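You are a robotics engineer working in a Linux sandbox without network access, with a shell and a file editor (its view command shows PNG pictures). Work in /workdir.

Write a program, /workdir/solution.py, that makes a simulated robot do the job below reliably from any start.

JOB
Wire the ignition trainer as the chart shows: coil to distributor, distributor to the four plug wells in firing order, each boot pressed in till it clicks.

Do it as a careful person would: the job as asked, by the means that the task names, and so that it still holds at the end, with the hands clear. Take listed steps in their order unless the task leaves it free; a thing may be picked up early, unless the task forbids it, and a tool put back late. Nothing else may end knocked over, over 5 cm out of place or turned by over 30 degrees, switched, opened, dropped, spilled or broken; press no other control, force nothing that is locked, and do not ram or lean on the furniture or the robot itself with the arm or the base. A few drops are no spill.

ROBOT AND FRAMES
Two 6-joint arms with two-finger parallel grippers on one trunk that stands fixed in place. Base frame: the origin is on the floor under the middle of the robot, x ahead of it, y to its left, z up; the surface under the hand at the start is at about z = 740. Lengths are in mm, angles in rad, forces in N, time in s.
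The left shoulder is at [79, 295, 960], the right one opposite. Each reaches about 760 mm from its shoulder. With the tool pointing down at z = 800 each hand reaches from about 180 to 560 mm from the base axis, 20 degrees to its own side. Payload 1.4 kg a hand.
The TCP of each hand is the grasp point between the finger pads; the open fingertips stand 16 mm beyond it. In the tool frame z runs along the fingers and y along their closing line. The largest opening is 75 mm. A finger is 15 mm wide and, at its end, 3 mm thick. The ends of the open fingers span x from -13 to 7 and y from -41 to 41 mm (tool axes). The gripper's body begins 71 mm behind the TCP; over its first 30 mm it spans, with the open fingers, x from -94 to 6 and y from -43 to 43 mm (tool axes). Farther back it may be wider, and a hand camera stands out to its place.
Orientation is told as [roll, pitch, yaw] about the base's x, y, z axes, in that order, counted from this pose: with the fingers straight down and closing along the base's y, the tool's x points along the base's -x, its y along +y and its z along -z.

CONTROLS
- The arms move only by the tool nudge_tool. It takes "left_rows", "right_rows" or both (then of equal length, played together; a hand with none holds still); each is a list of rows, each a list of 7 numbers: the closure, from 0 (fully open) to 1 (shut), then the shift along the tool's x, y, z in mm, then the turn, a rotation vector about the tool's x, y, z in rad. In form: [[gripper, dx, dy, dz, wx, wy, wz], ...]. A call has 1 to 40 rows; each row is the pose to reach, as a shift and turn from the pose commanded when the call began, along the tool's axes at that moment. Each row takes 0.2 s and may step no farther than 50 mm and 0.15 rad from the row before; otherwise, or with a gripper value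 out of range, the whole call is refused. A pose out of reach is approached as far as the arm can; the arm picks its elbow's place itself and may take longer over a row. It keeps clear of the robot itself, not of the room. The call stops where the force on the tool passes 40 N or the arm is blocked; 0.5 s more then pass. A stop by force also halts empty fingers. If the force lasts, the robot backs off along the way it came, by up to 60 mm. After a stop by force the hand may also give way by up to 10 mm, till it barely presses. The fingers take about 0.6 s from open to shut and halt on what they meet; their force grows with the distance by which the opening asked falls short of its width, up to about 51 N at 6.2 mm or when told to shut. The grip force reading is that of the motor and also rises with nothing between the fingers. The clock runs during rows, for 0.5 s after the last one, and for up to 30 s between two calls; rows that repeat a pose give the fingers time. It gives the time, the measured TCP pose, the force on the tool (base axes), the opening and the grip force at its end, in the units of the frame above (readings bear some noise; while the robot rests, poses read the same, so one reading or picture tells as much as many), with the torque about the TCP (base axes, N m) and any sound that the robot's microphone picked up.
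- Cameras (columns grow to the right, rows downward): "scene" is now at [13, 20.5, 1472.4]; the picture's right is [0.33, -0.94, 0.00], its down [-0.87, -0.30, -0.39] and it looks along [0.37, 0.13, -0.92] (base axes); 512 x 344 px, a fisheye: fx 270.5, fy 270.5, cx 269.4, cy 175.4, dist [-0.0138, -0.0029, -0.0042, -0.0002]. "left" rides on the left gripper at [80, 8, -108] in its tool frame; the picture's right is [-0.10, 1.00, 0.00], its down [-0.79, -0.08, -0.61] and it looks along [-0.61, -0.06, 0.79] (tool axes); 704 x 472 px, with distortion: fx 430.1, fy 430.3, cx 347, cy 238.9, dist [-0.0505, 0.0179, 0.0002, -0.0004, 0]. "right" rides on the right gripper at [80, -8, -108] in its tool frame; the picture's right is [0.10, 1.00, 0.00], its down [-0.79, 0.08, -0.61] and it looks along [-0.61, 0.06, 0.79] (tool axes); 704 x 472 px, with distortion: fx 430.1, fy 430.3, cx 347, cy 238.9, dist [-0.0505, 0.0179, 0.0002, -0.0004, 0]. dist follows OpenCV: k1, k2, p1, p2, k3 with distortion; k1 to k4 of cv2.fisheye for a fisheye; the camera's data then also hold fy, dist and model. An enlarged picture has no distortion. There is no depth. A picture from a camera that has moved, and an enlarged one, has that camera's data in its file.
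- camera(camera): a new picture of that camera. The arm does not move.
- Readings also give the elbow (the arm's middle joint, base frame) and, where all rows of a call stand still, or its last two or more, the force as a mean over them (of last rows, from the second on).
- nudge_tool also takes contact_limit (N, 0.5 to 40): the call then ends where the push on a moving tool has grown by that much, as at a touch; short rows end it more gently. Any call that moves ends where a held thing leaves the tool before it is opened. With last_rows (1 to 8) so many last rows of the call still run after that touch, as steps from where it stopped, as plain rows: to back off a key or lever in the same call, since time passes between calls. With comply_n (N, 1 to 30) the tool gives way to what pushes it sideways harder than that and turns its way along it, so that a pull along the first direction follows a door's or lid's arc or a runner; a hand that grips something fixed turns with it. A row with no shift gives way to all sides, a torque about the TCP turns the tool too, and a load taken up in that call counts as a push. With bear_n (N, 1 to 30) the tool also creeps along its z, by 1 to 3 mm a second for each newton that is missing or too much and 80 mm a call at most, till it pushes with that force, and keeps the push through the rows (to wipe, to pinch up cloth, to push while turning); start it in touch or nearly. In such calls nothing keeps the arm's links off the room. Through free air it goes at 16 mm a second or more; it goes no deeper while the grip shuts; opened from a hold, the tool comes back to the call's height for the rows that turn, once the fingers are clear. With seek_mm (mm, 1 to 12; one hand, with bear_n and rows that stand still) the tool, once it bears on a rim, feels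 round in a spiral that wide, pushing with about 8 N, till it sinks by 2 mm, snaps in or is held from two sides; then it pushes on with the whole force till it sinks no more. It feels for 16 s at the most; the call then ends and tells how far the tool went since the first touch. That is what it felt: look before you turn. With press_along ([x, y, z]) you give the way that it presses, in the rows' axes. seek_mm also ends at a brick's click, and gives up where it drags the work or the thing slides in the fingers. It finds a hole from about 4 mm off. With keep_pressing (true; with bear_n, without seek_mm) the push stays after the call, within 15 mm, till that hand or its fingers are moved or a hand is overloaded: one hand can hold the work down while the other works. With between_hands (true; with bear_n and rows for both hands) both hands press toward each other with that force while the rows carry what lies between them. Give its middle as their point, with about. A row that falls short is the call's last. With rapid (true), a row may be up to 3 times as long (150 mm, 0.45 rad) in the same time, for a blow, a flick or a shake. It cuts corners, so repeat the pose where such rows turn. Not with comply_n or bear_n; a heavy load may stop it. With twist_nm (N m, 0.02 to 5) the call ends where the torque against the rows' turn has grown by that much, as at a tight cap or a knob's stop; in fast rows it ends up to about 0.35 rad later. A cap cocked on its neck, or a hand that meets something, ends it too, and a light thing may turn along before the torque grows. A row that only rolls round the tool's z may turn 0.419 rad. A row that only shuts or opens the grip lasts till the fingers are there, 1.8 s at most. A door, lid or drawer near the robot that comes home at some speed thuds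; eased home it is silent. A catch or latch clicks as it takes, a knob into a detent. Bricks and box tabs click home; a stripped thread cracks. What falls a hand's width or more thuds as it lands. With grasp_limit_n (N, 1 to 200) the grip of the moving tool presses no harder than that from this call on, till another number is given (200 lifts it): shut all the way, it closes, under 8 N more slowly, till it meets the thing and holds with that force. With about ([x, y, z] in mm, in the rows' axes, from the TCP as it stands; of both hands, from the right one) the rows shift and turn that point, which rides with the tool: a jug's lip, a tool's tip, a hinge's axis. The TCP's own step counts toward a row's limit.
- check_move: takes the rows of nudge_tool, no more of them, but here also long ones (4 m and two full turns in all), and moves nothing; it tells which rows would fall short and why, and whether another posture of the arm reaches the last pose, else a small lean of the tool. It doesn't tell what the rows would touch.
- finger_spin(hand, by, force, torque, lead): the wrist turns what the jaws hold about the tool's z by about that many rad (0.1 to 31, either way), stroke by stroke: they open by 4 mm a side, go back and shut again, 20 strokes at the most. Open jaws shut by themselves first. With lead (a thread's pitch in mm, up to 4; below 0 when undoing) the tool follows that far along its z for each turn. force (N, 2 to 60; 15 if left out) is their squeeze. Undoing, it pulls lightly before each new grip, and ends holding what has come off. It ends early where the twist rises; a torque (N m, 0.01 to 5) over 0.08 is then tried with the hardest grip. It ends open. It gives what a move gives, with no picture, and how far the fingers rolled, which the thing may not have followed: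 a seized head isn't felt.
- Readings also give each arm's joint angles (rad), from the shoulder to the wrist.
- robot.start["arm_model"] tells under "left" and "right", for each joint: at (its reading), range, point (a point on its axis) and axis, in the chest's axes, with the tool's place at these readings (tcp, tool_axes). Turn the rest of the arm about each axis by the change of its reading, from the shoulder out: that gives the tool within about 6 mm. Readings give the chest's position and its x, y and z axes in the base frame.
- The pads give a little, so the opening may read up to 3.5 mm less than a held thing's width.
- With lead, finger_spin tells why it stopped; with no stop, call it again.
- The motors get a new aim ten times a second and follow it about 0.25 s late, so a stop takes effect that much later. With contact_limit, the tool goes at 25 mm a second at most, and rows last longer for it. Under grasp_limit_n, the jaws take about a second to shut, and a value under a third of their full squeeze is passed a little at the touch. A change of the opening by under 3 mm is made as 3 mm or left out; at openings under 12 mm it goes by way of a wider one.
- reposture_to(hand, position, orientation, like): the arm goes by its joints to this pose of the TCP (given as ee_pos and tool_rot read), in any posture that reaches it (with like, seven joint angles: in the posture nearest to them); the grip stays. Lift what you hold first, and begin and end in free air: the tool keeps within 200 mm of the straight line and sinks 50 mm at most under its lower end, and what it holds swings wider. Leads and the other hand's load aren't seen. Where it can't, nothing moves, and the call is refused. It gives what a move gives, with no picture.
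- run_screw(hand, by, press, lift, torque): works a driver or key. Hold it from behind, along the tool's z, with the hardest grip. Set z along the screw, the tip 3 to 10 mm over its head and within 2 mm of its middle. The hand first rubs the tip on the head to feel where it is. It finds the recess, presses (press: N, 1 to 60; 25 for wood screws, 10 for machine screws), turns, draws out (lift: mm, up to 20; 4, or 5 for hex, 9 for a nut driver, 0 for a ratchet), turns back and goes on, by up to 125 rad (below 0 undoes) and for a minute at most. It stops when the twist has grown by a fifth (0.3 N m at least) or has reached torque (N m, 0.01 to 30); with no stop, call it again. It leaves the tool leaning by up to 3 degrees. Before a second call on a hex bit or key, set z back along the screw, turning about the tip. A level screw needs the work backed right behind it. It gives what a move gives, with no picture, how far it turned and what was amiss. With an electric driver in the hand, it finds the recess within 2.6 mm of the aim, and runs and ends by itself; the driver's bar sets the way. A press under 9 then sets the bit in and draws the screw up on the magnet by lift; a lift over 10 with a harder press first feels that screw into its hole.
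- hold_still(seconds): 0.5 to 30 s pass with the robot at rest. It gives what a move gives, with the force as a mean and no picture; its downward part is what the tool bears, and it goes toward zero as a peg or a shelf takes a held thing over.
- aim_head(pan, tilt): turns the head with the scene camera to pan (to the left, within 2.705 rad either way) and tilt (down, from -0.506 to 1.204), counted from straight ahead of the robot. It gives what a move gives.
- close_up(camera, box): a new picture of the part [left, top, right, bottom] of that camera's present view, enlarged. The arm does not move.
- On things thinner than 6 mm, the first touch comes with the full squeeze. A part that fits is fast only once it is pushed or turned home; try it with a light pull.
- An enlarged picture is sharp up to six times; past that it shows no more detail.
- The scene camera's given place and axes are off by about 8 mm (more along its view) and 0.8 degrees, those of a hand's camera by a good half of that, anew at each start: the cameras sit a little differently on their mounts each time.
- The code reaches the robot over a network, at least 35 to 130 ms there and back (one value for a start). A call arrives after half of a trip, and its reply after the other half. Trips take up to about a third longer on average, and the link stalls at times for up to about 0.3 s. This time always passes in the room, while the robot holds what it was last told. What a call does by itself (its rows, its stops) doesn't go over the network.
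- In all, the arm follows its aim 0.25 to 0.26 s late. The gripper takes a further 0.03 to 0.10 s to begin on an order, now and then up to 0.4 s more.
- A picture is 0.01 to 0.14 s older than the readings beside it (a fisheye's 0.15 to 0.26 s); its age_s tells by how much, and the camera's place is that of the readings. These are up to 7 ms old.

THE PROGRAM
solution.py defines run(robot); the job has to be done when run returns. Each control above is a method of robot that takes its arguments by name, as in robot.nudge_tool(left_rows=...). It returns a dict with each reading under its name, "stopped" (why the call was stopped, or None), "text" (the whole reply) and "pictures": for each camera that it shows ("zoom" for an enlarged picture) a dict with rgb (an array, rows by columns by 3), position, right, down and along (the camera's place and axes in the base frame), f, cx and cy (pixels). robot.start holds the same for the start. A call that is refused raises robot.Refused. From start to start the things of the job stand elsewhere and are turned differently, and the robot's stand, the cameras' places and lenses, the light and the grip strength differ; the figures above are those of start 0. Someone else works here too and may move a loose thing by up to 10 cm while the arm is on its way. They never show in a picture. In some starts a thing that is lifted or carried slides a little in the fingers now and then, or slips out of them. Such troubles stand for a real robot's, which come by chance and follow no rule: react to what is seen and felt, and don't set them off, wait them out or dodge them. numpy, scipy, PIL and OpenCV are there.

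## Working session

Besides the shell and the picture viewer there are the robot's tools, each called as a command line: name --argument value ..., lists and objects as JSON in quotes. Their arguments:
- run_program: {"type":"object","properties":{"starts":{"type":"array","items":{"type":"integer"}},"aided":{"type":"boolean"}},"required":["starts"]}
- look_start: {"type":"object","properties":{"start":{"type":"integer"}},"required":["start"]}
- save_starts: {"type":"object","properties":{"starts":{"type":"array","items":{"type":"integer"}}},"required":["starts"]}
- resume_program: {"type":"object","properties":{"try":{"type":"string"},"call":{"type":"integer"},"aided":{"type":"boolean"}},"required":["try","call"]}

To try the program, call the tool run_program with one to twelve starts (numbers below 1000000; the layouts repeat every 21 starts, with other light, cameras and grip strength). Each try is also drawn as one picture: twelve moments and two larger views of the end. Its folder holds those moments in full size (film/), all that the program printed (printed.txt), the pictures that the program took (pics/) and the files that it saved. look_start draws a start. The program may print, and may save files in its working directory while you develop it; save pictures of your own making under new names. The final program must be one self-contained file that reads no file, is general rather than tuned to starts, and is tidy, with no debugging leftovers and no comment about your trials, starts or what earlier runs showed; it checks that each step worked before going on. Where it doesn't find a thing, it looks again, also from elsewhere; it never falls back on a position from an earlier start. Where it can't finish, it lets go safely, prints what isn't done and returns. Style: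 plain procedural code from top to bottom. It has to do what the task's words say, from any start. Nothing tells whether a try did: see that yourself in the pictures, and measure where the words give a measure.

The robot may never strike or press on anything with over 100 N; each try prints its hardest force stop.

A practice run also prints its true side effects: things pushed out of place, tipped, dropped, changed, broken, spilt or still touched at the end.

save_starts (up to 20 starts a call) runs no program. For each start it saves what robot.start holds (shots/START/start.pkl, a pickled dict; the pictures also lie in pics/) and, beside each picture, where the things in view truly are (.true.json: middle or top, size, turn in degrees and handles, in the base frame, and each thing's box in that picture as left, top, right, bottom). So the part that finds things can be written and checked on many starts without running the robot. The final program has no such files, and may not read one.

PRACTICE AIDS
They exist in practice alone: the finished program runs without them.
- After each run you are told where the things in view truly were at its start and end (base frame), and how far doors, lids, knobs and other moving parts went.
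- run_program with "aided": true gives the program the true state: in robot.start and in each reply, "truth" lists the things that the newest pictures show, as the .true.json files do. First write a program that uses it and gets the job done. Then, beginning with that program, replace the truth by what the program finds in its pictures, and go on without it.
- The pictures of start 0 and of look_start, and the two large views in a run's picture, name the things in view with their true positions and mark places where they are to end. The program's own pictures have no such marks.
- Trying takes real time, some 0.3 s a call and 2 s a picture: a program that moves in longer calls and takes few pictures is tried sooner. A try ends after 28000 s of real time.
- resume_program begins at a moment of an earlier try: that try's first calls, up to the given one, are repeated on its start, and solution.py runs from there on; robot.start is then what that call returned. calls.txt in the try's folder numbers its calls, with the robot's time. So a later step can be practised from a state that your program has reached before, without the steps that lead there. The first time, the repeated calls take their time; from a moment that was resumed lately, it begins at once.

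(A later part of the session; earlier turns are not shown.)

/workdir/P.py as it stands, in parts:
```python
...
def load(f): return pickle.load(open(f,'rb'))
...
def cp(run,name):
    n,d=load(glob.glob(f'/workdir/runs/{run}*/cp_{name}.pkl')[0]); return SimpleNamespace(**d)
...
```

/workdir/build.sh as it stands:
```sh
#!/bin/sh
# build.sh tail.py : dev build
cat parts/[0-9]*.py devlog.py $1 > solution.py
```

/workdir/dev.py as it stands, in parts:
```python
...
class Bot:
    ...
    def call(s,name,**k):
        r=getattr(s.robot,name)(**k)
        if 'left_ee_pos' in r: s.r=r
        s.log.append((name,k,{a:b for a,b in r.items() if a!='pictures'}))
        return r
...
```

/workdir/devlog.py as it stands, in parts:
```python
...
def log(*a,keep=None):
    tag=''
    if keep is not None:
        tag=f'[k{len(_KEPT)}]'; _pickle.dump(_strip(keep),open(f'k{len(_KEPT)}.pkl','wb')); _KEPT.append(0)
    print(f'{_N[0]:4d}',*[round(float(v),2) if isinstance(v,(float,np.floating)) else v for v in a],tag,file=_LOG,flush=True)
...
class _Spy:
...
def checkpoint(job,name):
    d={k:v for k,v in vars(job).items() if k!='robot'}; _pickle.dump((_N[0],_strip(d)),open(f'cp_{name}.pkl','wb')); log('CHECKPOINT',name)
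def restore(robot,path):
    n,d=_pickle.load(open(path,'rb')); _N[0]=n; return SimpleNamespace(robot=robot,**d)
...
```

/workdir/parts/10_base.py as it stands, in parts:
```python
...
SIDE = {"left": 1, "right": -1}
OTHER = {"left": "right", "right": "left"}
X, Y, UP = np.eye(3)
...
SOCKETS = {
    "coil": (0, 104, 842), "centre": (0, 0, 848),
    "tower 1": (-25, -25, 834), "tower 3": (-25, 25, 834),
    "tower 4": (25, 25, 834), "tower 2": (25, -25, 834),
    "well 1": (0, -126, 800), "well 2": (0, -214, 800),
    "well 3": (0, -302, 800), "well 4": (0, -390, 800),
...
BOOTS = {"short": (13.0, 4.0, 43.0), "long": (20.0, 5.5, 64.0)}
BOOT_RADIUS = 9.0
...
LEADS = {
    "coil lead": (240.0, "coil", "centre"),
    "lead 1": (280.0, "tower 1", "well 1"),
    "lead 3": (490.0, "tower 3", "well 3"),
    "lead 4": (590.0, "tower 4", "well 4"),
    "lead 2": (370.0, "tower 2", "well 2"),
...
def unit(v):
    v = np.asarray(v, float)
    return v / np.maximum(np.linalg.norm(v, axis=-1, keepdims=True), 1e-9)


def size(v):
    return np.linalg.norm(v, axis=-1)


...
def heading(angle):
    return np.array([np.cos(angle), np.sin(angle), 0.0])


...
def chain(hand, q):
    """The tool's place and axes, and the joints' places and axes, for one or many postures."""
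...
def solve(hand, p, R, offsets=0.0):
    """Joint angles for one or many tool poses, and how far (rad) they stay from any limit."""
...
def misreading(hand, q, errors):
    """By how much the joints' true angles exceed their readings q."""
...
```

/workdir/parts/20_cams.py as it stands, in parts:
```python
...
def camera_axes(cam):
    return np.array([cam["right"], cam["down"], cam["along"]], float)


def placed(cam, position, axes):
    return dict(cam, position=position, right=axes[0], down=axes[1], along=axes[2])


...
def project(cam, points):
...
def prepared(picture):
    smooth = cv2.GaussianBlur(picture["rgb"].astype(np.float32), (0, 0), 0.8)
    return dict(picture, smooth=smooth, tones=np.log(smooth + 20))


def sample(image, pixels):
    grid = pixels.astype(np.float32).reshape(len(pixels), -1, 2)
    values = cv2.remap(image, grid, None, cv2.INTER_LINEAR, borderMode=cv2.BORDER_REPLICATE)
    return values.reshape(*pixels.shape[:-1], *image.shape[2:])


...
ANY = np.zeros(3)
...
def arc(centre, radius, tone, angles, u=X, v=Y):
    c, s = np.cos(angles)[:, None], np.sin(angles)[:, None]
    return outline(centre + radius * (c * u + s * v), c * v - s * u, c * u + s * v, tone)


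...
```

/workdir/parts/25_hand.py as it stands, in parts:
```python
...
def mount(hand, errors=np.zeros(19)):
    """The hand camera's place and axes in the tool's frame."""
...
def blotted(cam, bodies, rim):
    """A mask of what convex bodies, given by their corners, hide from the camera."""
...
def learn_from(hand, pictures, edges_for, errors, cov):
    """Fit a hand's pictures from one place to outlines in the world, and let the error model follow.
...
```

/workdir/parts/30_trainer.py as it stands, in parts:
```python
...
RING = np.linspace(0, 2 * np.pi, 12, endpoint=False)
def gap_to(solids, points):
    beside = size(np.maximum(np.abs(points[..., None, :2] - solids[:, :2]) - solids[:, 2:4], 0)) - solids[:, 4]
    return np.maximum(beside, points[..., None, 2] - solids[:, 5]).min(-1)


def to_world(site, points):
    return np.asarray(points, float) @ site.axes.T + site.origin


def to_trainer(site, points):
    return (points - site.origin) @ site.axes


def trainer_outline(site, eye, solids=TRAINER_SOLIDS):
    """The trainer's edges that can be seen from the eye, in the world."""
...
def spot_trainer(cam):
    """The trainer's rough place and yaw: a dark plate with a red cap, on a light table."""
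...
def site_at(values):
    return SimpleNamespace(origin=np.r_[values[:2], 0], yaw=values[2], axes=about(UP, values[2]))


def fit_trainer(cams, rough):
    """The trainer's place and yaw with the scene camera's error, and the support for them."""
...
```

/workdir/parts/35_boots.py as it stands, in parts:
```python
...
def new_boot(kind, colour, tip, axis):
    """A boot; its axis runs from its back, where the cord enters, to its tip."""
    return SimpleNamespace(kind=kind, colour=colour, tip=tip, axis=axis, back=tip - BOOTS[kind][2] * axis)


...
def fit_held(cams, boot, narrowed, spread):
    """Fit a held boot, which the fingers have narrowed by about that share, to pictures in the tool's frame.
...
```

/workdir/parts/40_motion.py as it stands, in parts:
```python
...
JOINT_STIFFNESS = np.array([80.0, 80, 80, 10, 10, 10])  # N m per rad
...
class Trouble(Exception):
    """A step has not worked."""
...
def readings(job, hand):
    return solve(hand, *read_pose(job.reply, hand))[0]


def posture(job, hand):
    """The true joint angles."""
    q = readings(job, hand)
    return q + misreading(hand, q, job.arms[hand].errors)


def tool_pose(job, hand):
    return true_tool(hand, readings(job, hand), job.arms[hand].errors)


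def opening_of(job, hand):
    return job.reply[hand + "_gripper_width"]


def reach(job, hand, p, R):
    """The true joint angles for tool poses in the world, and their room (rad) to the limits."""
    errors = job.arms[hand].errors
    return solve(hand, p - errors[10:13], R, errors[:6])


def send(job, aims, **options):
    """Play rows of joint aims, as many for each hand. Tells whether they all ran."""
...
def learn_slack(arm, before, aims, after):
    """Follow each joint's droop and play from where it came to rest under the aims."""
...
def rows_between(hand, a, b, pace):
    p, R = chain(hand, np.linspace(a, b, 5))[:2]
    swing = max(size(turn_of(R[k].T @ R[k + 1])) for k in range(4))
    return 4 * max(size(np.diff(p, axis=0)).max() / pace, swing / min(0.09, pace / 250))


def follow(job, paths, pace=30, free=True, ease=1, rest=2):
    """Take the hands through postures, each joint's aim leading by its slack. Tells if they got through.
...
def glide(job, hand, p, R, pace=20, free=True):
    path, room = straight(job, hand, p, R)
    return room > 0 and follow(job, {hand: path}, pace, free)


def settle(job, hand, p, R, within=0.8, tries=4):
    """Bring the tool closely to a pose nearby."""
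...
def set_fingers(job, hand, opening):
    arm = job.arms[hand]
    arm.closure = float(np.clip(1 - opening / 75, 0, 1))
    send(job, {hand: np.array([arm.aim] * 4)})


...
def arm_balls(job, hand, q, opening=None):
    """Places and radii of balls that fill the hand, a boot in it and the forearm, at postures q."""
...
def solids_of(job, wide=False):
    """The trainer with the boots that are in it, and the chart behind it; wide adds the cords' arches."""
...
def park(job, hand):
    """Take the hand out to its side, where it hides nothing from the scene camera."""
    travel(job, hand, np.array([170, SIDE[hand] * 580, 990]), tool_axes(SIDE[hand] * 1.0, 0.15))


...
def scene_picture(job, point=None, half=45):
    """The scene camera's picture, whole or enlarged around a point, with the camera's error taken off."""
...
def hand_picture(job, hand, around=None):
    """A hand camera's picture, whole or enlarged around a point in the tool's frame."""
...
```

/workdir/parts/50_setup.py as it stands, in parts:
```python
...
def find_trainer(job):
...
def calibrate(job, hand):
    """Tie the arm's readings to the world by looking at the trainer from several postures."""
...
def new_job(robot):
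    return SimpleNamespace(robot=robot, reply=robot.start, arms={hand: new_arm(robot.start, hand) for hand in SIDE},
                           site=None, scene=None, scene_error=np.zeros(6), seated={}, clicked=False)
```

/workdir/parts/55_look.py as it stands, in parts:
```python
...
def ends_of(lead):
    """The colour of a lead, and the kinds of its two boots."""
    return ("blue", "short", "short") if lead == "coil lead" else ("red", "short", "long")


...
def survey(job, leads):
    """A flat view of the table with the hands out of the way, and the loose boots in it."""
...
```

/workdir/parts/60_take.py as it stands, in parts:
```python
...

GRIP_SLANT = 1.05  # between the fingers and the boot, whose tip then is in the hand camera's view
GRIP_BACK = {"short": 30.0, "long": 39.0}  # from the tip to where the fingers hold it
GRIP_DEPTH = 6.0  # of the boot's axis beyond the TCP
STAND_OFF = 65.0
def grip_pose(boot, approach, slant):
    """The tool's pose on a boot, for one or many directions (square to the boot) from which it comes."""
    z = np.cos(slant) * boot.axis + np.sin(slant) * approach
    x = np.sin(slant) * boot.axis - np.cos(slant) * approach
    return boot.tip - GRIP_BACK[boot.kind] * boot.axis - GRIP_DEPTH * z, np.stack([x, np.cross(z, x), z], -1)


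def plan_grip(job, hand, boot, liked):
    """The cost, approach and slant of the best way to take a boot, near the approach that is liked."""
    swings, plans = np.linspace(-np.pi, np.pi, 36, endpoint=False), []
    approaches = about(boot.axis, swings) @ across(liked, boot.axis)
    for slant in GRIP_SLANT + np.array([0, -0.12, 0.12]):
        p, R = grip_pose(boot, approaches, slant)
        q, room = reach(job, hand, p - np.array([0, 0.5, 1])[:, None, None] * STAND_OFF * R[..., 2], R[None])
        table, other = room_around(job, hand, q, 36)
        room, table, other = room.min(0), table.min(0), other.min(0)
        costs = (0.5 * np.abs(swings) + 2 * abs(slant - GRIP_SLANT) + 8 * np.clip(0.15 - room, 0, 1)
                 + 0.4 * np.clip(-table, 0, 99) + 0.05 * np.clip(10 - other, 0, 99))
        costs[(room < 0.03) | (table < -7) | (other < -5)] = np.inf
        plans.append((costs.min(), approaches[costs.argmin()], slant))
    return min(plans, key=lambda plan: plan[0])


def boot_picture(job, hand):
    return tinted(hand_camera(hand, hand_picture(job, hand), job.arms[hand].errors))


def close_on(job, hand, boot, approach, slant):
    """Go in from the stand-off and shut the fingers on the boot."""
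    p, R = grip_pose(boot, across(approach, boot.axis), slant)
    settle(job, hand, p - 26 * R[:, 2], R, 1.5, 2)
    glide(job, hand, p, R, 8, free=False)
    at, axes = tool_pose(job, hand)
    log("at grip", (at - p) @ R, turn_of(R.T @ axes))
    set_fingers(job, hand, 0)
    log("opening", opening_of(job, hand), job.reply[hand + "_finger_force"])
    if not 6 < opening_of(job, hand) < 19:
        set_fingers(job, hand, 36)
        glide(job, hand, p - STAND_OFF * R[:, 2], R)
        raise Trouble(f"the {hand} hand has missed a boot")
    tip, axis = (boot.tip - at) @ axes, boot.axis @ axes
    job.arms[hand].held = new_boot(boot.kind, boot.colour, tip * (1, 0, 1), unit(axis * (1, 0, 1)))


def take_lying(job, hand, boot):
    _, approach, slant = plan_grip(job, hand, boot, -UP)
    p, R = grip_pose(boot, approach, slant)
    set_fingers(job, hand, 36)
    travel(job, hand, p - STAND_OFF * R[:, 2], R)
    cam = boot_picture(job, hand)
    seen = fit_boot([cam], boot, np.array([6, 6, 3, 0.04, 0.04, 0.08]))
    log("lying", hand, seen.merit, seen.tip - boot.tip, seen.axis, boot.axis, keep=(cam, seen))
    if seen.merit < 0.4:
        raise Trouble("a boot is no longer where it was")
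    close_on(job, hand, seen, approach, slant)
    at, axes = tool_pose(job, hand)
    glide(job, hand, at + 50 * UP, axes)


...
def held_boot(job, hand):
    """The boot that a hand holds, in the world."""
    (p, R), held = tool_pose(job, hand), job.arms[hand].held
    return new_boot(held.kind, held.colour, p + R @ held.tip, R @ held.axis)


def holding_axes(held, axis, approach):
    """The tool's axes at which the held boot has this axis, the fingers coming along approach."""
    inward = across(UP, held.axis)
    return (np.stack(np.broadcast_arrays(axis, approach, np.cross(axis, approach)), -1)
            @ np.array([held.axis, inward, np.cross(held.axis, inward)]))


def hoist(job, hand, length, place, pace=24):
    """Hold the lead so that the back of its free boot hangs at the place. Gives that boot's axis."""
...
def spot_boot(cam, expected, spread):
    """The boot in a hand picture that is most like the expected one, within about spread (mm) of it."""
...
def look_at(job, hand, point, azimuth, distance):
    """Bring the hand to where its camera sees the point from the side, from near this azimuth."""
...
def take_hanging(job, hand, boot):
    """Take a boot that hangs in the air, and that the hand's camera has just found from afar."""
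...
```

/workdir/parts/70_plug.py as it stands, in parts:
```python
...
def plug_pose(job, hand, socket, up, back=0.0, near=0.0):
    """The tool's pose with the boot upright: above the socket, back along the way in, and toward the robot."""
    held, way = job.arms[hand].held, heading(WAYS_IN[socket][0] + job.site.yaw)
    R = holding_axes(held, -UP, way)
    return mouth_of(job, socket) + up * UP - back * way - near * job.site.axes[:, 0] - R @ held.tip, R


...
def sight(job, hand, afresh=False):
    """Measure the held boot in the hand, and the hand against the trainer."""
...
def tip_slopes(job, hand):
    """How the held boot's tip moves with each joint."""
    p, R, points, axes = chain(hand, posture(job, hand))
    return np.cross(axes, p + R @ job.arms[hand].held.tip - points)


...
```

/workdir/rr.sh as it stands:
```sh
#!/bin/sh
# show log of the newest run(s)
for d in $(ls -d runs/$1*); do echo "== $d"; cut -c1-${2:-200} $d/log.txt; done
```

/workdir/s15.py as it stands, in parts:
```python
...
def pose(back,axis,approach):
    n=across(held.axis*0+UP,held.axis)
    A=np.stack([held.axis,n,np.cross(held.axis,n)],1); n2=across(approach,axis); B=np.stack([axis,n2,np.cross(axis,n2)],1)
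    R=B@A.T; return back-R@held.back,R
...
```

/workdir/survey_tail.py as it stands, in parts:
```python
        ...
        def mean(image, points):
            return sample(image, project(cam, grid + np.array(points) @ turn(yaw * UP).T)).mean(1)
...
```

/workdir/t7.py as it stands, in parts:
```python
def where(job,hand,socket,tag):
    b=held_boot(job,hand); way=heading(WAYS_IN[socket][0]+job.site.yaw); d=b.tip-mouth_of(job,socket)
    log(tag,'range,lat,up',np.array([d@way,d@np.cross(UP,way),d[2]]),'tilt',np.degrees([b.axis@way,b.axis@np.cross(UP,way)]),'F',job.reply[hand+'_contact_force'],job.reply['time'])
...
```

```bash
cd /workdir; cat > t9.py <<'E'
def main(robot):
    robot=_Spy(robot); job=restore(robot,'/workdir/runs/027_start0/cp_ince.pkl'); job.reply=robot.start
    hand,socket='right','centre'; arm=job.arms[hand]
    def go(tag,F,**k):
        q = reach(job, hand, *plug_pose(job, hand, socket, -11))[0]
        rest = q - misreading(hand, q - misreading(hand, q, arm.errors), arm.errors) + arm.slack[:, 0]
        aims = rest - np.outer(F, tip_slopes(job, hand)[:, 2] / 1000 / JOINT_STIFFNESS)
        ok=send(job,{hand:aims},**k); where(job,hand,socket,tag)
        return ok
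    go('slow',np.r_[1:22:1.0])
    go('slow',np.r_[2,4,6,8,8,9,9,9,10,10,10,11,11,11,12,12,12,13,13,13,14,14,14])
    go('fast',np.r_[2,4,8,12,16,12,8,4])
    go('fast',np.r_[4,8,12,16,20,16,12,8,4])
    go('rapid',np.r_[4,8,20,20,8,4],rapid=True)
    go('rapid',np.r_[4,8,20,20,20,20,20,8,4],rapid=True)
    sight(job,hand); where(job,hand,socket,'seated')
E
./build.sh "t7.py t9.py"
```

```text
(no output)
```

resume_program --try "027_start0" --call 108

```text
start 0: the program ran to its end; ended at 217 s after 7 calls; force stops 0; side effects: ig coil b is still touched; picture: runs/028_start0/film.png
truly, at the start (base frame, mm): blue coil lead middle [303.0, 210.0, 745.0]; short boot middle [275.0, 355.0, 749.0], turned 11.0 degrees; short boot middle [331.0, 65.0, 749.0], turned -170.0 degrees; shortest red lead middle [343.0, -200.0, 745.0]; short boot middle [338.0, -33.0, 749.0], turned 3.0 degrees; long boot middle [350.0, -378.0, 749.0], turned -178.0 degrees; short red lead middle [272.0, 0.0, 747.0]; short boot middle [202.0, 198.0, 749.0], turned 13.0 degrees; long boot middle [298.0, -220.0, 749.0], turned -180.0 degrees; long red lead middle [251.0, -10.0, 744.0]; short boot middle [246.0, 262.0, 749.0], turned 2.0 degrees; long boot middle [255.0, -293.0, 749.0], turned -179.0 degrees; longest red lead middle [216.0, 82.0, 744.0]; short boot middle [220.0, 404.0, 749.0], turned 144.0 degrees; long boot middle [212.0, -251.0, 749.0], turned -1.0 degrees; wiring chart middle [676.0, 24.0, 873.0], turned -102.0 degrees
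truly, at the end (base frame, mm): blue coil lead middle [448.0, 229.0, 935.0]; short boot middle [445.0, 277.0, 851.0], turned -25.0 degrees; short boot middle [445.0, 173.0, 857.0], turned -125.0 degrees; shortest red lead middle [343.0, -200.0, 745.0]; short boot middle [338.0, -33.0, 749.0], turned 3.0 degrees; short red lead middle [272.0, 0.0, 747.0]; short boot middle [202.0, 198.0, 749.0], turned 13.0 degrees; long boot middle [298.0, -220.0, 749.0], turned -180.0 degrees; long red lead middle [251.0, -10.0, 744.0]; short boot middle [246.0, 262.0, 749.0], turned 2.0 degrees; longest red lead middle [216.0, 82.0, 744.0]; short boot middle [220.0, 404.0, 749.0], turned 144.0 degrees; long boot middle [212.0, -251.0, 749.0], turned -1.0 degrees; wiring chart middle [676.0, 24.0, 873.0], turned -102.0 degrees; oil seal carton middle [375.0, 682.0, 749.0], turned -95.0 degrees; idler pulley middle [475.0, 685.0, 752.0], turned -90.0 degrees
```

```bash
cd /workdir; ./rr.sh 028 260
```

```text
== runs/028_start0
 109   ! nudge_tool stopped in row 21 (right hand): the arm was blocked; the commanded pose is now the measured one ['heard: snap', 'stops so far: 1', 'stopped in row 21 (right hand): the arm was blocked; the commanded pose is now the measured one'] 
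 109 slow range,lat,up [ -1.91   0.59 -13.02] tilt [0.23 0.2 ] F [-3.0, -4.9, 3.1] 202.6 
 110   ! nudge_tool stopped in row 23 (right hand): the arm was blocked; the commanded pose is now the measured one ['stops so far: 2', 'stopped in row 23 (right hand): the arm was blocked; the commanded pose is now the measured one'] 
 110 slow range,lat,up [ -2.21   0.51 -12.8 ] tilt [-0.65 -0.01] F [-0.8, -2.1, 3.1] 208.2 
 111   ! nudge_tool None ['stops so far: 2'] 
 111 fast range,lat,up [ -3.13   0.73 -14.75] tilt [-1.   -0.04] F [-3.1, -4.0, 5.2] 210.4 
 112   ! nudge_tool None ['stops so far: 2'] 
 112 fast range,lat,up [ -2.95   0.93 -14.39] tilt [-0.76  0.01] F [-1.0, -1.1, 4.3] 212.8 
 113   ! nudge_tool None ['stops so far: 2'] 
 113 rapid range,lat,up [ -3.29  -1.57 -14.85] tilt [-1.7  -0.12] F [-6.4, -7.6, 5.2] 214.5 
 114   ! nudge_tool None ['stops so far: 2'] 
 114 rapid range,lat,up [ -3.22  -1.38 -14.81] tilt [-1.23 -0.07] F [-4.2, -3.8, 7.4] 216.9 
 115 held 0.63 [27.75  0.19 34.37] 58.46 0.0 0.01 15.6 [k0]
 115 trainer 0.71 [-0.15  1.42  1.67] [k1]
 115 seated range,lat,up [ -2.38  -0.22 -12.98] tilt [0.14 0.37] F [-4.2, -3.8, 7.4] 216.9 
```

```bash
cd /workdir
cat > parts/70_plug.py <<'E'


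# ---------------------------------------------------------------- plugging in

# For each socket, in the trainer's frame: the azimuth from which the hand gets at it between the
# other boots, and from how far (mm) it comes in that way.
WAYS_IN = {"coil": (-0.7, 0), "centre": (0.8, 0), "tower 1": (-0.45, 25), "tower 3": (-0.5, 40),
           "tower 4": (-0.7, 95), "tower 2": (0.65, 130),
           "well 1": (0.9, 25), "well 2": (0.9, 70), "well 3": (0.7, 40), "well 4": (0.5, 40)}


def mouth_of(job, socket):
    return to_world(job.site, SOCKETS[socket])


def way_into(job, socket):
    return heading(WAYS_IN[socket][0] + job.site.yaw)


def plug_pose(job, hand, socket, up, back=0.0, near=0.0):
    """The tool's pose with the boot upright: above the socket, back along the way in, and toward the robot."""
    held, way = job.arms[hand].held, way_into(job, socket)
    R = holding_axes(held, -UP, way)
    return mouth_of(job, socket) + up * UP - back * way - near * job.site.axes[:, 0] - R @ held.tip, R


def carry(job, sockets, up, near):
    """Hold the boots upright before their sockets, so far up and at least so much nearer to the robot."""
    paths = {}
    for hand, socket in sockets.items():
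        back = WAYS_IN[socket][1]
        q, room = reach(job, hand, *plug_pose(job, hand, socket, up, back, max(near - back, near / 5)))
        log("carry", hand, room)
        paths[hand] = [q]
    if not follow(job, paths, 20, ease=4):
        raise Trouble("the arms were stopped while carrying a lead")


def sight(job, hand, afresh=False):
    """Measure the held boot in the hand, and the hand against the trainer."""
    arm = job.arms[hand]
    pictures = measure_held(job, hand, afresh)
    cam, errors, cov, fit = learn_from(hand, pictures, lambda eye: trainer_outline(job.site, eye), arm.errors, arm.cov)
    before = held_boot(job, hand).tip
    if fit > 0.35:
        if afresh:
            arm.errors, arm.cov = errors, cov
        place, axes = mount(hand, arm.errors)
        tip = cam["position"] + axes @ (arm.held.tip - place) @ camera_axes(cam)
        arm.errors[10:13] += tip - held_boot(job, hand).tip
    log("trainer", fit, held_boot(job, hand).tip - before, keep=(placed(pictures[-1], cam["position"], camera_axes(cam)), trainer_outline(job.site, cam["position"]), held_boot(job, hand)))


def tip_slopes(job, hand):
    """How the held boot's tip moves with each joint."""
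    p, R, points, axes = chain(hand, posture(job, hand))
    return np.cross(axes, p + R @ job.arms[hand].held.tip - points)


def turn_joints(job, hand, turns, free=True):
    """Turn some joints by a little, while the aims of the others stay as they are."""
    arm, before = job.arms[hand], readings(job, hand)
    count = int(np.abs(turns).max() / 0.012) + 1
    rows = before + arm.slack[:, 0] + np.minimum(np.arange(1, count + 4) / count, 1)[:, None] * turns
    rows[:-1] += arm.slack[:, 1] * np.sign(turns)
    rows = np.where(turns == 0, arm.aim, rows)
    if send(job, {hand: rows}) and free:
        learn_slack(arm, before, rows, readings(job, hand))


def move_tip(job, hand, height, free=True):
    """Raise or lower the held boot's tip with the shoulder alone."""
    rise = height - held_boot(job, hand).tip[2]
    turn_joints(job, hand, np.eye(6)[1] * rise / tip_slopes(job, hand)[1, 2], free)


def aim_tip(job, hand, spot):
    """Turn the wrist till the shoulder alone can lower the tip onto the spot. Tells by how much it was off."""
    misses = []
    for _ in range(6):
        slopes, tip = tip_slopes(job, hand), held_boot(job, hand).tip
        turns = np.r_[0, 0, 0, np.linalg.solve(slopes[[1, 3, 4]].T, spot - tip)[1:], 0]
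        misses.append(size(turns @ slopes))
        turns[np.abs(turns) < 0.0016] = 0
        sinking = max(-turns @ slopes[:, 2], 0)
        if tip[2] - sinking < spot[2] + 2:
            move_tip(job, hand, spot[2] + sinking + 5, tip[2] > spot[2] + 1)
        elif misses[-1] > 0.7:
            turn_joints(job, hand, turns)
        else:
            break
    log("aim", np.array(misses))
    return misses[0]


def wind_up(job, hand, socket, up, force):
    """Aim the upright boot at a height over its socket's mouth, and for a moment wind the joints
    up so that they push it straight down with this force (or pull it, below zero)."""
    arm = job.arms[hand]
    q = reach(job, hand, *plug_pose(job, hand, socket, up))[0]
    rest = q - misreading(hand, q - misreading(hand, q, arm.errors), arm.errors) + arm.slack[:, 0]
    wound = rest - force * tip_slopes(job, hand)[:, 2] / 1000 / JOINT_STIFFNESS
    rise = np.linspace(arm.aim, wound, 2 + int(abs(force) / 1.5))[1:]
    fall = np.linspace(wound, rest, 3 + int(rows_between(hand, wound, rest, 32)))
    send(job, {hand: np.vstack([rise, wound, fall])})


def pull_out(job, hand, socket):
    """Draw the held boot out of its socket."""
    for force in (4, 10, 16, 22, 28):
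        wind_up(job, hand, socket, 8, -force)
        log("pulled", force, held_boot(job, hand).tip - mouth_of(job, socket))
        if held_boot(job, hand).tip[2] > mouth_of(job, socket)[2]:
            job.seated.discard(socket)
            return
    raise Trouble(f"the boot does not come out of {socket}")


def plug(job, hand, socket):
    """Find the socket's bore with the held boot's tip, and press the boot in till it clicks."""
    mouth, way, nose = mouth_of(job, socket), way_into(job, socket), BOOTS[job.arms[hand].held.kind][0]
    glide(job, hand, *plug_pose(job, hand, socket, 22))
    sight(job, hand, afresh=True); where(job, hand, socket, "above")
    glide(job, hand, *plug_pose(job, hand, socket, 9, -2), 10)
    sight(job, hand, afresh=True); where(job, hand, socket, "hover")
    for beyond in (0, 0, -1.2, 1.2, 0, -2.4, 2.4, -3.8, 3.8):
        settle(job, hand, *plug_pose(job, hand, socket, 6, -1.5 - beyond), 2, 2)
        aim_tip(job, hand, mouth + beyond * way)
        for _ in range(2):
            sight(job, hand); where(job, hand, socket, "low")
            if aim_tip(job, hand, mouth + beyond * way) < 1.5:
                break
        move_tip(job, hand, mouth[2] - 7, free=False)
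        sight(job, hand); where(job, hand, socket, "down")
        miss = held_boot(job, hand).tip - mouth
        if miss[2] > -0.8 or size(miss[:2]) > 6:
            move_tip(job, hand, mouth[2] + 7, free=False)
            continue
        job.clicked = False
        for force in (20, 27):
            wind_up(job, hand, socket, -nose, force); where(job, hand, socket, f"F{force}")
            if job.clicked:
                job.seated.add(socket)
                return
        pull_out(job, hand, socket)
    raise Trouble(f"a boot does not go into {socket}")


def let_go(job, hand, distance=45):
    job.arms[hand].held = None
    set_fingers(job, hand, 28)
    p, R = tool_pose(job, hand)
    glide(job, hand, p - distance * R[:, 2], R)


def withdraw(job, hand, socket):
    """Take the hand back from a socket, the way that it came."""
    p, R = tool_pose(job, hand)
    glide(job, hand, p - (WAYS_IN[socket][1] + 30) * way_into(job, socket), R)
E
cat > parts/80_job.py <<'E'


# ---------------------------------------------------------------- the job

def sockets_of(lead):
    return dict(zip(SIDE, LEADS[lead][1:]))


def kind_for(lead, hand):
    """The kind of boot that this hand plugs in."""
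    return ends_of(lead)[1 + (hand == "right")]


def leads_left(job):
    return [lead for lead in LEADS if not job.seated.issuperset(LEADS[lead][1:])]


def clutter(view, boot):
    """How much lies over a boot or where the fingers come down beside it, from 0 to about 1."""
    def share(names, alongs, asides):
        along, aside = np.array(list(itertools.product(alongs, asides)), float).T[:, :, None]
        pixels = project(view, grip + along * boot.axis + aside * unit(np.cross(UP, boot.axis)))
        return np.max([sample(view[name], pixels[None]) for name in names], 0).mean()

    grip = boot.tip - GRIP_BACK[boot.kind] * boot.axis
    return (2 * share(("red", "blue", "rubber"), np.arange(-16, 13, 2), (-20, -17, -14, 14, 17, 20))
            + 2 * share(("red", "blue"), np.arange(-10, 26, 2), (-6, 0, 6)))


def pick_up(job, lead):
    """Take one end of the lead from the table: the one that is surest and lies freest."""
    view, boots = survey(job, leads_left(job))
    options = []
    for boot, hand in itertools.product(boots, SIDE):
        if boot.odds[lead] > 0.05:
            failures = sum(size(place - boot.tip) < 12 for place in job.failed)
            cost = (plan_grip(job, hand, boot, -UP)[0] - 4 * np.log(boot.odds[lead] * boot.merit)
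                    + 6 * clutter(view, boot) + 8 * (boot.kind != kind_for(lead, hand)) + 3 * failures)
            log("option", hand, boot.kind, boot.tip, cost, boot.odds[lead], boot.merit, clutter(view, boot))
            options.append((cost, hand, boot))
    cost, hand, boot = min(options, key=lambda option: option[0], default=(np.inf, None, None))
    if not np.isfinite(cost):
        raise Trouble(f"no end of {lead} was found within reach")
    job.failed.append(boot.tip)
    take_lying(job, hand, boot)
    if boot.kind != kind_for(lead, hand):
        lay_down(job, hand, lead)


def take_other_end(job, lead, holder):
    """Hold the lead up by one end, and take the end that hangs down with the free hand."""
    hand, s, length = OTHER[holder], SIDE[holder], LEADS[lead][0]
    kind, place = kind_for(lead, hand), np.array([320, 0, 870.0])
    set_fingers(job, hand, 60)
    hoist(job, holder, length, place + (-10, 250 * s, 0))
    measure_held(job, holder, afresh=True)
    axis = hoist(job, holder, length, place)
    look_at(job, hand, place + 25 * axis, s * 1.65, 260)
    expected = new_boot(kind, ends_of(lead)[0], place + BOOTS[kind][2] * axis, axis)
    for wait in (5, 4, 4):
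        job.reply = job.robot.hold_still(seconds=wait)
        boot = spot_boot(boot_picture(job, hand), expected, 80)
        if boot:
            break
    else:
        raise Trouble(f"the free end of {lead} was not found")
    take_hanging(job, hand, boot)


def wire(job, lead):
    """Plug in both ends of the lead that the hands hold."""
    sockets = sockets_of(lead)
    carry(job, sockets, 55, 110)
    for hand in SIDE:
        measure_held(job, hand, afresh=True)
    checkpoint(job, "front" + lead[-1])
    carry(job, sockets, 28, 0)
    log(keep=scene_picture(job, mouth_of(job, "well 1") + 60 * UP, 110))
    for hand, socket in sockets.items():
        plug(job, hand, socket)
    for hand, socket in sockets.items():
        let_go(job, hand)
        withdraw(job, hand, socket)


def work(job):
    find_trainer(job)
    for hand in SIDE:
        calibrate(job, hand)
    checkpoint(job, "cal")


def wire_all(job):
    while leads_left(job):
        lead = leads_left(job)[0]
        holders = [hand for hand in SIDE if job.arms[hand].held]
        log("STEP", lead, holders, job.reply["time"])
        if not holders:
            checkpoint(job, "begin" + lead[-1])
            pick_up(job, lead)
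        elif len(holders) == 1:
            take_other_end(job, lead, holders[0])
        else:
            wire(job, lead)
    for hand in SIDE:
        park(job, hand)
E
python - <<'E'
s=open('parts/60_take.py').read()
s=s.replace('''def take_lying(''','''def measure_held(job, hand, afresh):
    """Measure how the boot lies in the hand. Gives the pictures, with the boot blotted out."""
    arm = job.arms[hand]
    pictures = [hand_picture(job, hand, around) for around in [None] * afresh + [arm.held.tip]]
    cams = [placed(picture, *mount(hand, arm.errors)) for picture in pictures]
    spread = np.array([6, 1.5, 7, 0.15, 0.05, 0.08] if afresh else [1.5, 0.7, 1.5, 0.05, 0.03, 0.02])
    held = fit_held(cams, arm.held, np.clip(1 - opening_of(job, hand) / 16, 0, 1), spread)
    log("held", hand, held.merit, held.tip, np.degrees(np.arctan2(held.axis[0], held.axis[2])), held.axis[1], held.narrowed, opening_of(job, hand), keep=(cams[0], held) if afresh else None)
    if held.merit < 0.35:
        raise Trouble(f"the boot is not seen in the {hand} hand")
    arm.held = held
    nose, radius, length = BOOTS[held.kind]
    parts = [np.vstack([arc(held.tip - back * held.axis, r, ANY, RING, Y, np.cross(held.axis, Y))[:, 0] for back in ends])
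             for r, ends in ((radius, (0, nose)), (BOOT_RADIUS, (nose, length)))]
    return [dict(picture, hidden=picture["hidden"] | blotted(cam, parts, 7)) for picture, cam in zip(pictures, cams)]


def take_lying(''')
s=s.replace('GRIP_SLANT = 1.05','GRIP_SLANT = 0.97').replace('for slant in GRIP_SLANT + np.array([0, -0.12, 0.12]):','for slant in GRIP_SLANT + np.array([0, -0.08, 0.08, 0.16]):')
s=s.replace('GRIP_DEPTH = 6.0','GRIP_DEPTH = 5.0').replace('set_fingers(job, hand, 36)\n    travel','set_fingers(job, hand, 31)\n    travel')
s=s.replace('np.array([6, 6, 3, 0.04, 0.04, 0.08])','np.array([6, 6, 4, 0.07, 0.07, 0.08])')
open('parts/60_take.py','w').write(s)
s=open('parts/50_setup.py').read()
s=s.replace('seated={}, clicked=False','seated=set(), clicked=False, failed=[]')
open('parts/50_setup.py','w').write(s)
E
cat >> devlog.py <<'E'
def where(job,hand,socket,tag):
    b=held_boot(job,hand); way=way_into(job,socket); d=b.tip-mouth_of(job,socket)
    log(' ',socket,tag,np.array([d@way,d@np.cross(UP,way),d[2]]),'tilt',np.degrees([b.axis@way,b.axis@np.cross(UP,way)]),job.reply['time'])
E
cat > t10.py <<'E'
def main(robot):
    robot=_Spy(robot); job=restore(robot,'/workdir/runs/018_start0/cp_cal.pkl'); job.reply=robot.start; job.seated=set(); job.failed=[]
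    wire_all(job)
E
./build.sh t10.py; cat > s20.py <<'E'
from P import *
job=cp('027','blue'); job.seated=set()
for o in ((435,20),(443,176),(550,240),(550,20),(435,240)):
  job.site=site_at(np.r_[o,0.]); job.seated=set(); print(o)
  for lead,(L,a,b) in LEADS.items():
    out=[]
    for up,near,bk in ((55,110,1),(28,0,1),(22,0,0),(-13,0,0)):
        qs={}
        for hand,so in (('left',a),('right',b)):
            kind='long' if 'well' in so else 'short'; bt=new_boot(kind,'red',np.zeros(3),-UP); p,R=grip_pose(bt,X,GRIP_SLANT)
            job.arms[hand].held=new_boot(kind,'red',-p@R,-UP@R); back=WAYS_IN[so][1]*bk
            qs[hand]=reach(job,hand,*plug_pose(job,hand,so,up,back,max(near-back,near/5)))
        A,ra=arm_balls(job,'left',qs['left'][0],16); B,rb=arm_balls(job,'right',qs['right'][0],16)
        gap=(size(A[:,None]-B)-ra[:,None]-rb).min()
        out.append('%.2f %.2f %3.0f %3.0f %3.0f |'%(qs['left'][1],qs['right'][1],gap,*[np.delete(gap_to(solids_of(job),to_trainer(job.site,P_))-r_,[-8,-7]).min() for P_,r_ in((A,ra),(B,rb))]))
    print('  ',lead[-6:],*out); job.seated|={a,b}
E
python s20.py
```

```text
(435, 20)
   l lead 0.39 0.72  71  84  84 | 0.68 0.98  71  47  47 | 0.66 0.97  71  41  41 | 0.61 0.91  71   6   6 |
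   lead 1 0.65 0.36  99  84  83 | 0.77 0.60  99  25  56 | 0.86 0.67  68  12  50 | 0.82 0.64  68   6  15 |
   lead 3 0.46 0.43 329  83  83 | 0.56 0.56 329  47  56 | 0.70 0.61 284  13  50 | 0.66 0.56 284   6  15 |
   lead 4 0.51 0.53 450  47  83 | 0.51 0.61 451  26  56 | 0.88 0.66 372  13  50 | 0.84 0.61 372  -1  15 |
   lead 2 -0.49 0.47  77  79  67 | -0.39 0.54  80  57  32 | 0.26 0.64  80  12  32 | 0.31 0.60  80  -1  15 |
(443, 176)
   l lead 0.45 0.91  71  84  84 | 0.72 0.62  71  47  47 | 0.71 0.63  71  41  41 | 0.65 0.69  71   6   6 |
   lead 1 0.28 0.71  99  84  83 | 0.44 0.93  99  25  56 | 0.52 1.04  68  12  50 | 0.46 1.01  68   6  15 |
   lead 3 0.25 0.31 329  83  83 | 0.36 0.49 329  47  56 | 0.48 0.62 284  13  50 | 0.42 0.58 284   6  15 |
   lead 4 0.51 0.23 452  47  83 | 0.51 0.39 451  26  56 | 0.74 0.51 372  13  50 | 0.69 0.47 372  -1  15 |
   lead 2 0.32 0.47  75  78  67 | 0.41 0.56  82  57  32 | 0.65 0.81  80  12  32 | 0.65 0.78  80  -1  15 |
(550, 240)
   l lead 0.70 0.24  71  84  84 | 0.76 -0.13  87  47  43 | 0.76 -0.13  86  41  37 | 0.76 -0.08  81   6   4 |
   lead 1 0.54 1.01  99  84  83 | 0.81 0.63  99  25  56 | 0.90 0.48  68  12  50 | 0.85 0.51  68   6  15 |
   lead 3 0.59 0.75 329  83  83 | 0.79 1.00 329  47  56 | 0.92 1.11 284  13  50 | 0.87 1.14 284   6  15 |
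   lead 4 0.75 0.60 452  47  83 | 0.76 0.84 451  26  56 | 0.89 1.01 372  13  50 | 0.89 0.98 372  -1  15 |
   lead 2 0.63 0.97  75  78  67 | 0.64 1.11  82  57  32 | 0.78 0.80  80  12  32 | 0.78 0.83  80  -1  15 |
(550, 20)
   l lead 0.75 1.05  71  84  84 | 1.10 0.77  71  47  47 | 1.11 0.79  71  41  41 | 1.11 0.84  71   6   6 |
   lead 1 0.91 0.77  99  84  83 | 1.11 0.98  99  25  56 | 0.97 1.01  68  12  50 | 1.02 1.01  68   6  15 |
   lead 3 0.75 0.77 329  83  83 | 0.95 0.82 329  47  56 | 1.14 0.87 284  13  50 | 1.09 0.87 284   6  15 |
   lead 4 0.91 0.78 452  47  83 | 0.96 0.84 451  26  56 | 0.82 0.89 372  13  50 | 0.87 0.89 372  -1  15 |
   lead 2 -0.24 0.76 106  84  67 | -0.25 0.77 118  64  32 | -0.15 0.86  96  -7  32 | -0.10 0.86  91  -3  15 |
(435, 240)
   l lead 0.60 0.56  71  84  84 | 0.69 0.31  71  47  47 | 0.69 0.32  71  41  41 | 0.69 0.37  71   6   6 |
   lead 1 0.23 0.91  99  84  83 | 0.37 1.11  99  25  56 | 0.43 1.04  68  12  50 | 0.37 1.08  68   6  15 |
   lead 3 0.29 0.38 329  83  83 | 0.37 0.54 329  47  56 | 0.46 0.70 284  13  50 | 0.39 0.66 284   6  15 |
   lead 4 0.61 0.24 452  47  83 | 0.60 0.39 451  26  56 | 0.74 0.53 372  13  50 | 0.69 0.49 372  -1  15 |
   lead 2 0.49 0.57  75  78  67 | 0.59 0.65  82  57  32 | 0.72 0.94  80  12  32 | 0.72 0.91  80  -1  15 |
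```

```bash
cd /workdir; cat > s21.py <<'E'
from P import *
S={}
for s in range(20):
    st=load(f'shots/{s}/start.pkl'); cam=prepared(st['pictures']['scene']); r=spot_trainer(cam); v,fit=fit_trainer([cam],r); S[s]=v[:3]; print(s,v[:3],round(fit,2),end=' ; ')
pickle.dump(S,open('v/sites.pkl','wb'))
E
python s21.py
```

```text
0 [445.95 175.88   0.  ] 0.61 ; 1 [483.25 235.41   0.01] 0.46 ; 2 [439.72  71.98   0.  ] 0.58 ; 3 [503.61 167.87  -0.01] 0.58 ; 4 [508.11 121.86  -0.01] 0.36 ; 5 [487.05 138.23   0.01] 0.32 ; 6 [516.6  154.91  -0.25] 0.3 ; 7 [347.56 -81.09   0.19] 0.23 ; 8 [534.24 202.3    0.07] 0.28 ; 9 [478.25 116.47  -0.03] 0.42 ; 10 [495.42 172.49   0.01] 0.5 ; 11 [507.23  79.82   0.  ] 0.54 ; 12 [322.43 106.74   0.35] 0.22 ; 13 [ 327.42 -142.84    0.07] 0.18 ; 14 [ 323.31 -128.78    0.03] 0.24 ; 15 [488.89 179.06   0.  ] 0.55 ; 16 [454.73 120.7   -0.  ] 0.65 ; 17 [448.07 179.62   0.  ] 0.65 ; 18 [306.96 -48.77  -0.05] 0.19 ; 19 [662.62 223.24  -0.  ] 0.21 ; 
```

resume_program --try "018_start0" --call 30

```text
start 0: the program ran to its end; ended at 510 s after 202 calls; force stops 0; side effects: ig three a is still touched; picture: runs/029_start0/film.png
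truly, at the start (base frame, mm): blue coil lead middle [303.0, 210.0, 745.0]; short boot middle [275.0, 355.0, 749.0], turned 11.0 degrees; short boot middle [331.0, 65.0, 749.0], turned -170.0 degrees; shortest red lead middle [343.0, -200.0, 745.0]; short boot middle [338.0, -33.0, 749.0], turned 3.0 degrees; long boot middle [350.0, -378.0, 749.0], turned -178.0 degrees; short red lead middle [272.0, 0.0, 747.0]; short boot middle [202.0, 198.0, 749.0], turned 13.0 degrees; long boot middle [298.0, -220.0, 749.0], turned -180.0 degrees; long red lead middle [251.0, -10.0, 744.0]; short boot middle [246.0, 262.0, 749.0], turned 2.0 degrees; long boot middle [255.0, -293.0, 749.0], turned -179.0 degrees; longest red lead middle [216.0, 82.0, 744.0]; short boot middle [220.0, 404.0, 749.0], turned 144.0 degrees; long boot middle [212.0, -251.0, 749.0], turned -1.0 degrees; wiring chart middle [676.0, 24.0, 873.0], turned -102.0 degrees
truly, at the end (base frame, mm): blue coil lead middle [448.0, 228.0, 935.0]; short boot middle [445.0, 277.0, 851.0], turned -25.0 degrees; short boot middle [445.0, 173.0, 857.0], turned -133.0 degrees; shortest red lead middle [435.0, 95.0, 924.0]; short boot middle [420.0, 148.0, 843.0], turned -36.0 degrees; long boot middle [445.0, 47.0, 812.0], turned -127.0 degrees; short red lead middle [152.0, 140.0, 683.0]; long boot middle [333.0, 111.0, 750.0], turned 85.0 degrees; long red lead middle [315.0, 34.0, 1112.0]; short boot middle [349.0, 161.0, 1280.0], turned -22.0 degrees; long boot middle [308.0, 7.0, 836.0], turned 174.0 degrees; longest red lead middle [217.0, 85.0, 744.0]; short boot middle [219.0, 407.0, 749.0], turned 175.0 degrees; long boot middle [212.0, -248.0, 749.0], turned 10.0 degrees; wiring chart middle [676.0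, 24.0, 873.0], turned -102.0 degrees
EXCEPTION
```

```bash
cd /workdir; grep -v "trainer\| aim\|hanging\|spot" runs/029*/log.txt | cut -c1-170
```

```text
  30 STEP coil lead [] 72.1 
  30 CHECKPOINT begind 
  37 survey ['l0.9:11.0', 'l0.9:20.9', 's0.8:21.0', 'l0.9:31.0', 's0.9:31.0', 'l0.9:40.9', 's0.8:d1.0', 's0.8:d1.0', 's0.8:41.0', 's0.8:11.0'] [k0]
  37 option left short [337.65  44.76 749.  ] inf 0.99 0.79 0.03 
  37 option right short [337.65  44.76 749.  ] inf 0.99 0.79 0.03 
  37 option left short [273.9  376.24 749.03] 3.09 0.99 0.84 0.19 
  37 option right short [273.9  376.24 749.03] inf 0.99 0.84 0.19 
  40 lying left 0.96 [-2.03  2.73 -2.72] [-0.18  0.98  0.02] [-0.18  0.98  0.  ] [k1]
  43 at grip [ 2.25  1.37 -8.24] [-0.    0.01  0.02] 
  44 opening 10.5 51.5 
  45 STEP coil lead ['left'] 95.6 
  46 hoist 0.24 [ 318.96  451.31 1003.68] [0.07 1.   0.  ] [ 0.37  0.17 -0.91] 
  49 held left 0.97 [24.15 -0.09 26.46] 55.31 -0.01 0.35 10.5 [k2]
  49 hoist 0.19 [ 371.27  193.95 1000.35] [0.27 0.96 0.  ] [ 0.28  0.1  -0.95] 
  59 final 0.8 [323.16  -0.86 864.7 ] [-0.12 -0.47 -0.87] 
  62 at grip [0.22 0.38 0.44] [-0. -0. -0.] 
  63 opening 10.5 51.1 
  63 STEP coil lead ['left', 'right'] 140.0 
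  63 carry left 0.49 
  63 carry right 0.9 
  66 held left 0.95 [24.46 -0.03 25.91] 56.68 -0.0 0.35 10.2 [k7]
  68 held right 0.83 [24.23  0.44 17.08] 56.26 0.0 0.36 10.5 [k8]
  68 CHECKPOINT frontd 
  68 carry left 0.74 
  68 carry right 0.6 
  70 [k9]
  73 held left 0.8 [24.5  -0.03 25.86] 56.8 -0.0 0.02 16.0 [k10]
  73   coil above [-0.98  0.38 22.67] tilt [-0.13 -0.19] 151.4 
  76 held left 0.91 [24.34 -0.07 26.01] 56.74 -0.0 0.0 16.3 [k12]
  76   coil hover [0.8  1.22 8.28] tilt [-0.35 -0.17] 153.6 
  81 held left 0.9 [24.27 -0.04 26.08] 56.78 -0.0 0.0 16.3 
  81   coil low [2.27 1.2  6.8 ] tilt [-0.01  0.28] 159.7 
  84 held left 0.88 [24.92  0.11 24.97] 56.91 -0.0 0.01 16.3 
  84   coil down [ 0.26 -0.04 -2.85] tilt [-0.97 -0.63] 163.4 
  85   ! nudge_tool None ['heard: snap'] 
  85   coil F20 [  0.74   0.02 -13.21] tilt [-0.13 -0.06] 168.7 
  88 held right 0.92 [24.5   0.39 16.34] 55.72 0.0 0.01 16.7 [k16]
  88   centre above [-1.78 -1.95 19.75] tilt [-0.33 -0.31] 170.0 
  91 held right 0.92 [24.51  0.45 16.33] 55.7 0.0 0.01 16.7 [k18]
  91   centre hover [-0.26 -0.52  7.13] tilt [-0.49 -0.02] 172.3 
  95 held right 0.9 [24.48  0.46 16.31] 55.67 0.0 0.01 16.7 
  95   centre low [ 1.18 -0.6   8.6 ] tilt [-0.01 -0.12] 176.8 
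 101 held right 0.78 [24.32  0.52 16.61] 55.62 0.0 0.01 16.7 
 101   centre down [ 0.06  0.02 -2.51] tilt [-0.92  0.05] 184.4 
 102   ! nudge_tool None ['heard: snap'] 
 102   centre F20 [  0.23  -1.4  -13.11] tilt [0.18 0.15] 190.0 
 108 STEP lead 1 [] 199.8 
 108 CHECKPOINT begin1 
 115 survey ['l0.9:11.0', 's0.9:21.0', 'l0.9:20.9', 's0.9:31.0', 'l0.9:31.0', 'l0.9:40.9', 's0.8:41.0', 's0.8:11.0'] [k22]
 115 option left long [ 356.44 -408.4   749.04] inf 0.98 0.87 0.12 
 115 option right long [ 356.44 -408.4   749.04] 2.54 0.98 0.87 0.12 
 115 option left short [340.03 -10.32 749.02] inf 0.98 0.77 0.06 
 115 option right short [340.03 -10.32 749.02] 11.48 0.98 0.77 0.06 
 118 lying right 0.95 [-2.71 -1.3   2.82] [ 0.03 -1.    0.01] [ 0.04 -1.    0.  ] [k23]
 121 at grip [ 0.58 -0.51 -3.49] [ 0.    0.01 -0.01] 
 122 opening 10.5 51.5 
 123 STEP lead 1 ['right'] 235.2 
 124 hoist 0.24 [ 321.57 -458.19 1052.95] [ 0.07 -1.    0.  ] [ 0.37 -0.17 -0.91] 
 127 held right 0.93 [31.39  0.43 31.35] 54.99 0.0 0.35 10.5 [k24]
 127 hoist 0.23 [ 372.74 -201.57 1053.49] [ 0.27 -0.96  0.  ] [ 0.4  -0.09 -0.91] 
 137 final 0.99 [328.28  -3.86 870.67] [-0.1   0.3  -0.95] 
 139 at grip [ 1.14 -0.15 -0.05] [ 0.  0. -0.] 
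 140 opening 10.5 51.8 
 140 STEP lead 1 ['left', 'right'] 278.0 
 140 carry left 0.31 
 140 carry right 0.72 
 143 held left 0.93 [24.27  0.03 17.13] 53.95 0.01 0.34 10.5 [k29]
 145 held right 0.66 [31.33  0.17 31.93] 56.35 -0.01 0.35 10.5 [k30]
 145 CHECKPOINT front1 
 145 carry left 0.51 
 145 carry right 0.92 
 147 [k31]
 150 held left 0.84 [24.01 -0.09 17.74] 54.53 0.0 0.03 16.0 [k32]
 150   tower 1 above [-1.31  3.44 21.41] tilt [-0.72  0.05] 288.7 
 153 held left 0.85 [24.36 -0.   17.04] 54.11 -0.0 0.01 16.3 [k34]
 153   tower 1 hover [1.71 0.82 8.57] tilt [ 0.34 -0.26] 291.2 
 156 held left 0.93 [24.39 -0.02 16.96] 54.12 -0.0 0.01 16.3 
 156   tower 1 low [2.17 0.9  6.35] tilt [0.09 0.12] 294.6 
 161 held left 0.76 [23.71 -0.16 17.99] 53.67 -0.0 -0.0 16.3 
 161   tower 1 down [ 1.93 -0.16 -3.46] tilt [-0.76 -0.26] 300.9 
 162   ! nudge_tool None ['heard: snap'] 
 162   tower 1 F20 [  1.93  -0.47 -13.37] tilt [ 0.26 -0.17] 306.4 
 165 held right 0.92 [31.44  0.48 31.36] 55.6 0.01 0.01 16.7 [k38]
 165   well 1 above [-1.17 -2.35 21.78] tilt [0.78 0.85] 308.0 
 168 held right 0.93 [31.46  0.42 31.22] 55.58 0.01 0.01 16.7 [k40]
 168   well 1 hover [-0.07 -0.32  7.25] tilt [-0.15  0.  ] 310.2 
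 170 held right 0.97 [31.44  0.39 31.21] 55.6 0.0 0.0 16.7 
 170   well 1 low [ 3.83 -0.48 10.28] tilt [ 0.74 -0.19] 312.3 
 177 held right 0.84 [31.36  0.38 31.34] 55.43 0.0 0.0 16.7 
 177   well 1 down [-0.21 -0.17 -2.61] tilt [-1.02  0.05] 321.2 
 178   ! nudge_tool None ['heard: snap'] 
 178   well 1 F20 [  0.65  -0.31 -20.  ] tilt [0.01 0.01] 326.9 
 184 STEP lead 3 [] 337.1 
 184 CHECKPOINT begin3 
 191 survey ['l0.9:20.9', 's0.9:21.0', 'l0.9:30.9', 's0.9:31.0', 'l0.9:40.9', 's0.8:41.0', 'l0.5:40.0', 'l0.3:30.0', 'l0.4:30.0', 'l0.5:30.0'] [k44]
 191 option left long [ 260.86 -323.52  749.02] inf 0.94 0.93 0.18 
 191 option right long [ 260.86 -323.52  749.02] 2.74 0.94 0.93 0.18 
 191 option left short [248.94 284.44 749.01] 2.59 0.98 0.88 0.14 
 191 option right short [248.94 284.44 749.01] inf 0.98 0.88 0.14 
 194 lying left 0.94 [-1.17  2.11 -1.84] [-0.01  1.    0.02] [-0.01  1.    0.  ] [k45]
 196 at grip [ -1.61   1.59 -17.09] [ 0.01 -0.02  0.03] 
 197 opening 10.2 50.6 
 198 STEP lead 3 ['left'] 369.5 
 199 hoist 0.5 [ 335.41  404.78 1292.76] [0.27 0.96 0.  ] [ 0.9   0.18 -0.4 ] 
 203 held left 0.65 [25.82 -1.84 43.16] 61.37 -0.02 0.49 10.2 [k46]
 203 hoist 0.55 [ 337.3   157.08 1291.87] [0.27 0.96 0.  ] [ 0.95  0.16 -0.26] 
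 232 Traceback (most recent call last):
  File "solution.py", line 1587, in run
    try: main(robot)
         ~~~~^^^^^^^
  File "solution.py", line 1598, in main
    wire_all(job)
    ~~~~~~~~^^^^^
  File "solution.py", line 1550, in wire_all
    take_other_end(job, lead, holders[0])
    ~~~~~~~~~~~~~~^^^^^^^^^^^^^^^^^^^^^^^
  File "solution.py", line 1515, in take_other_end
    ~~~~~~~~~~~~^^^^^^^^^^^^^^^^^
 
```

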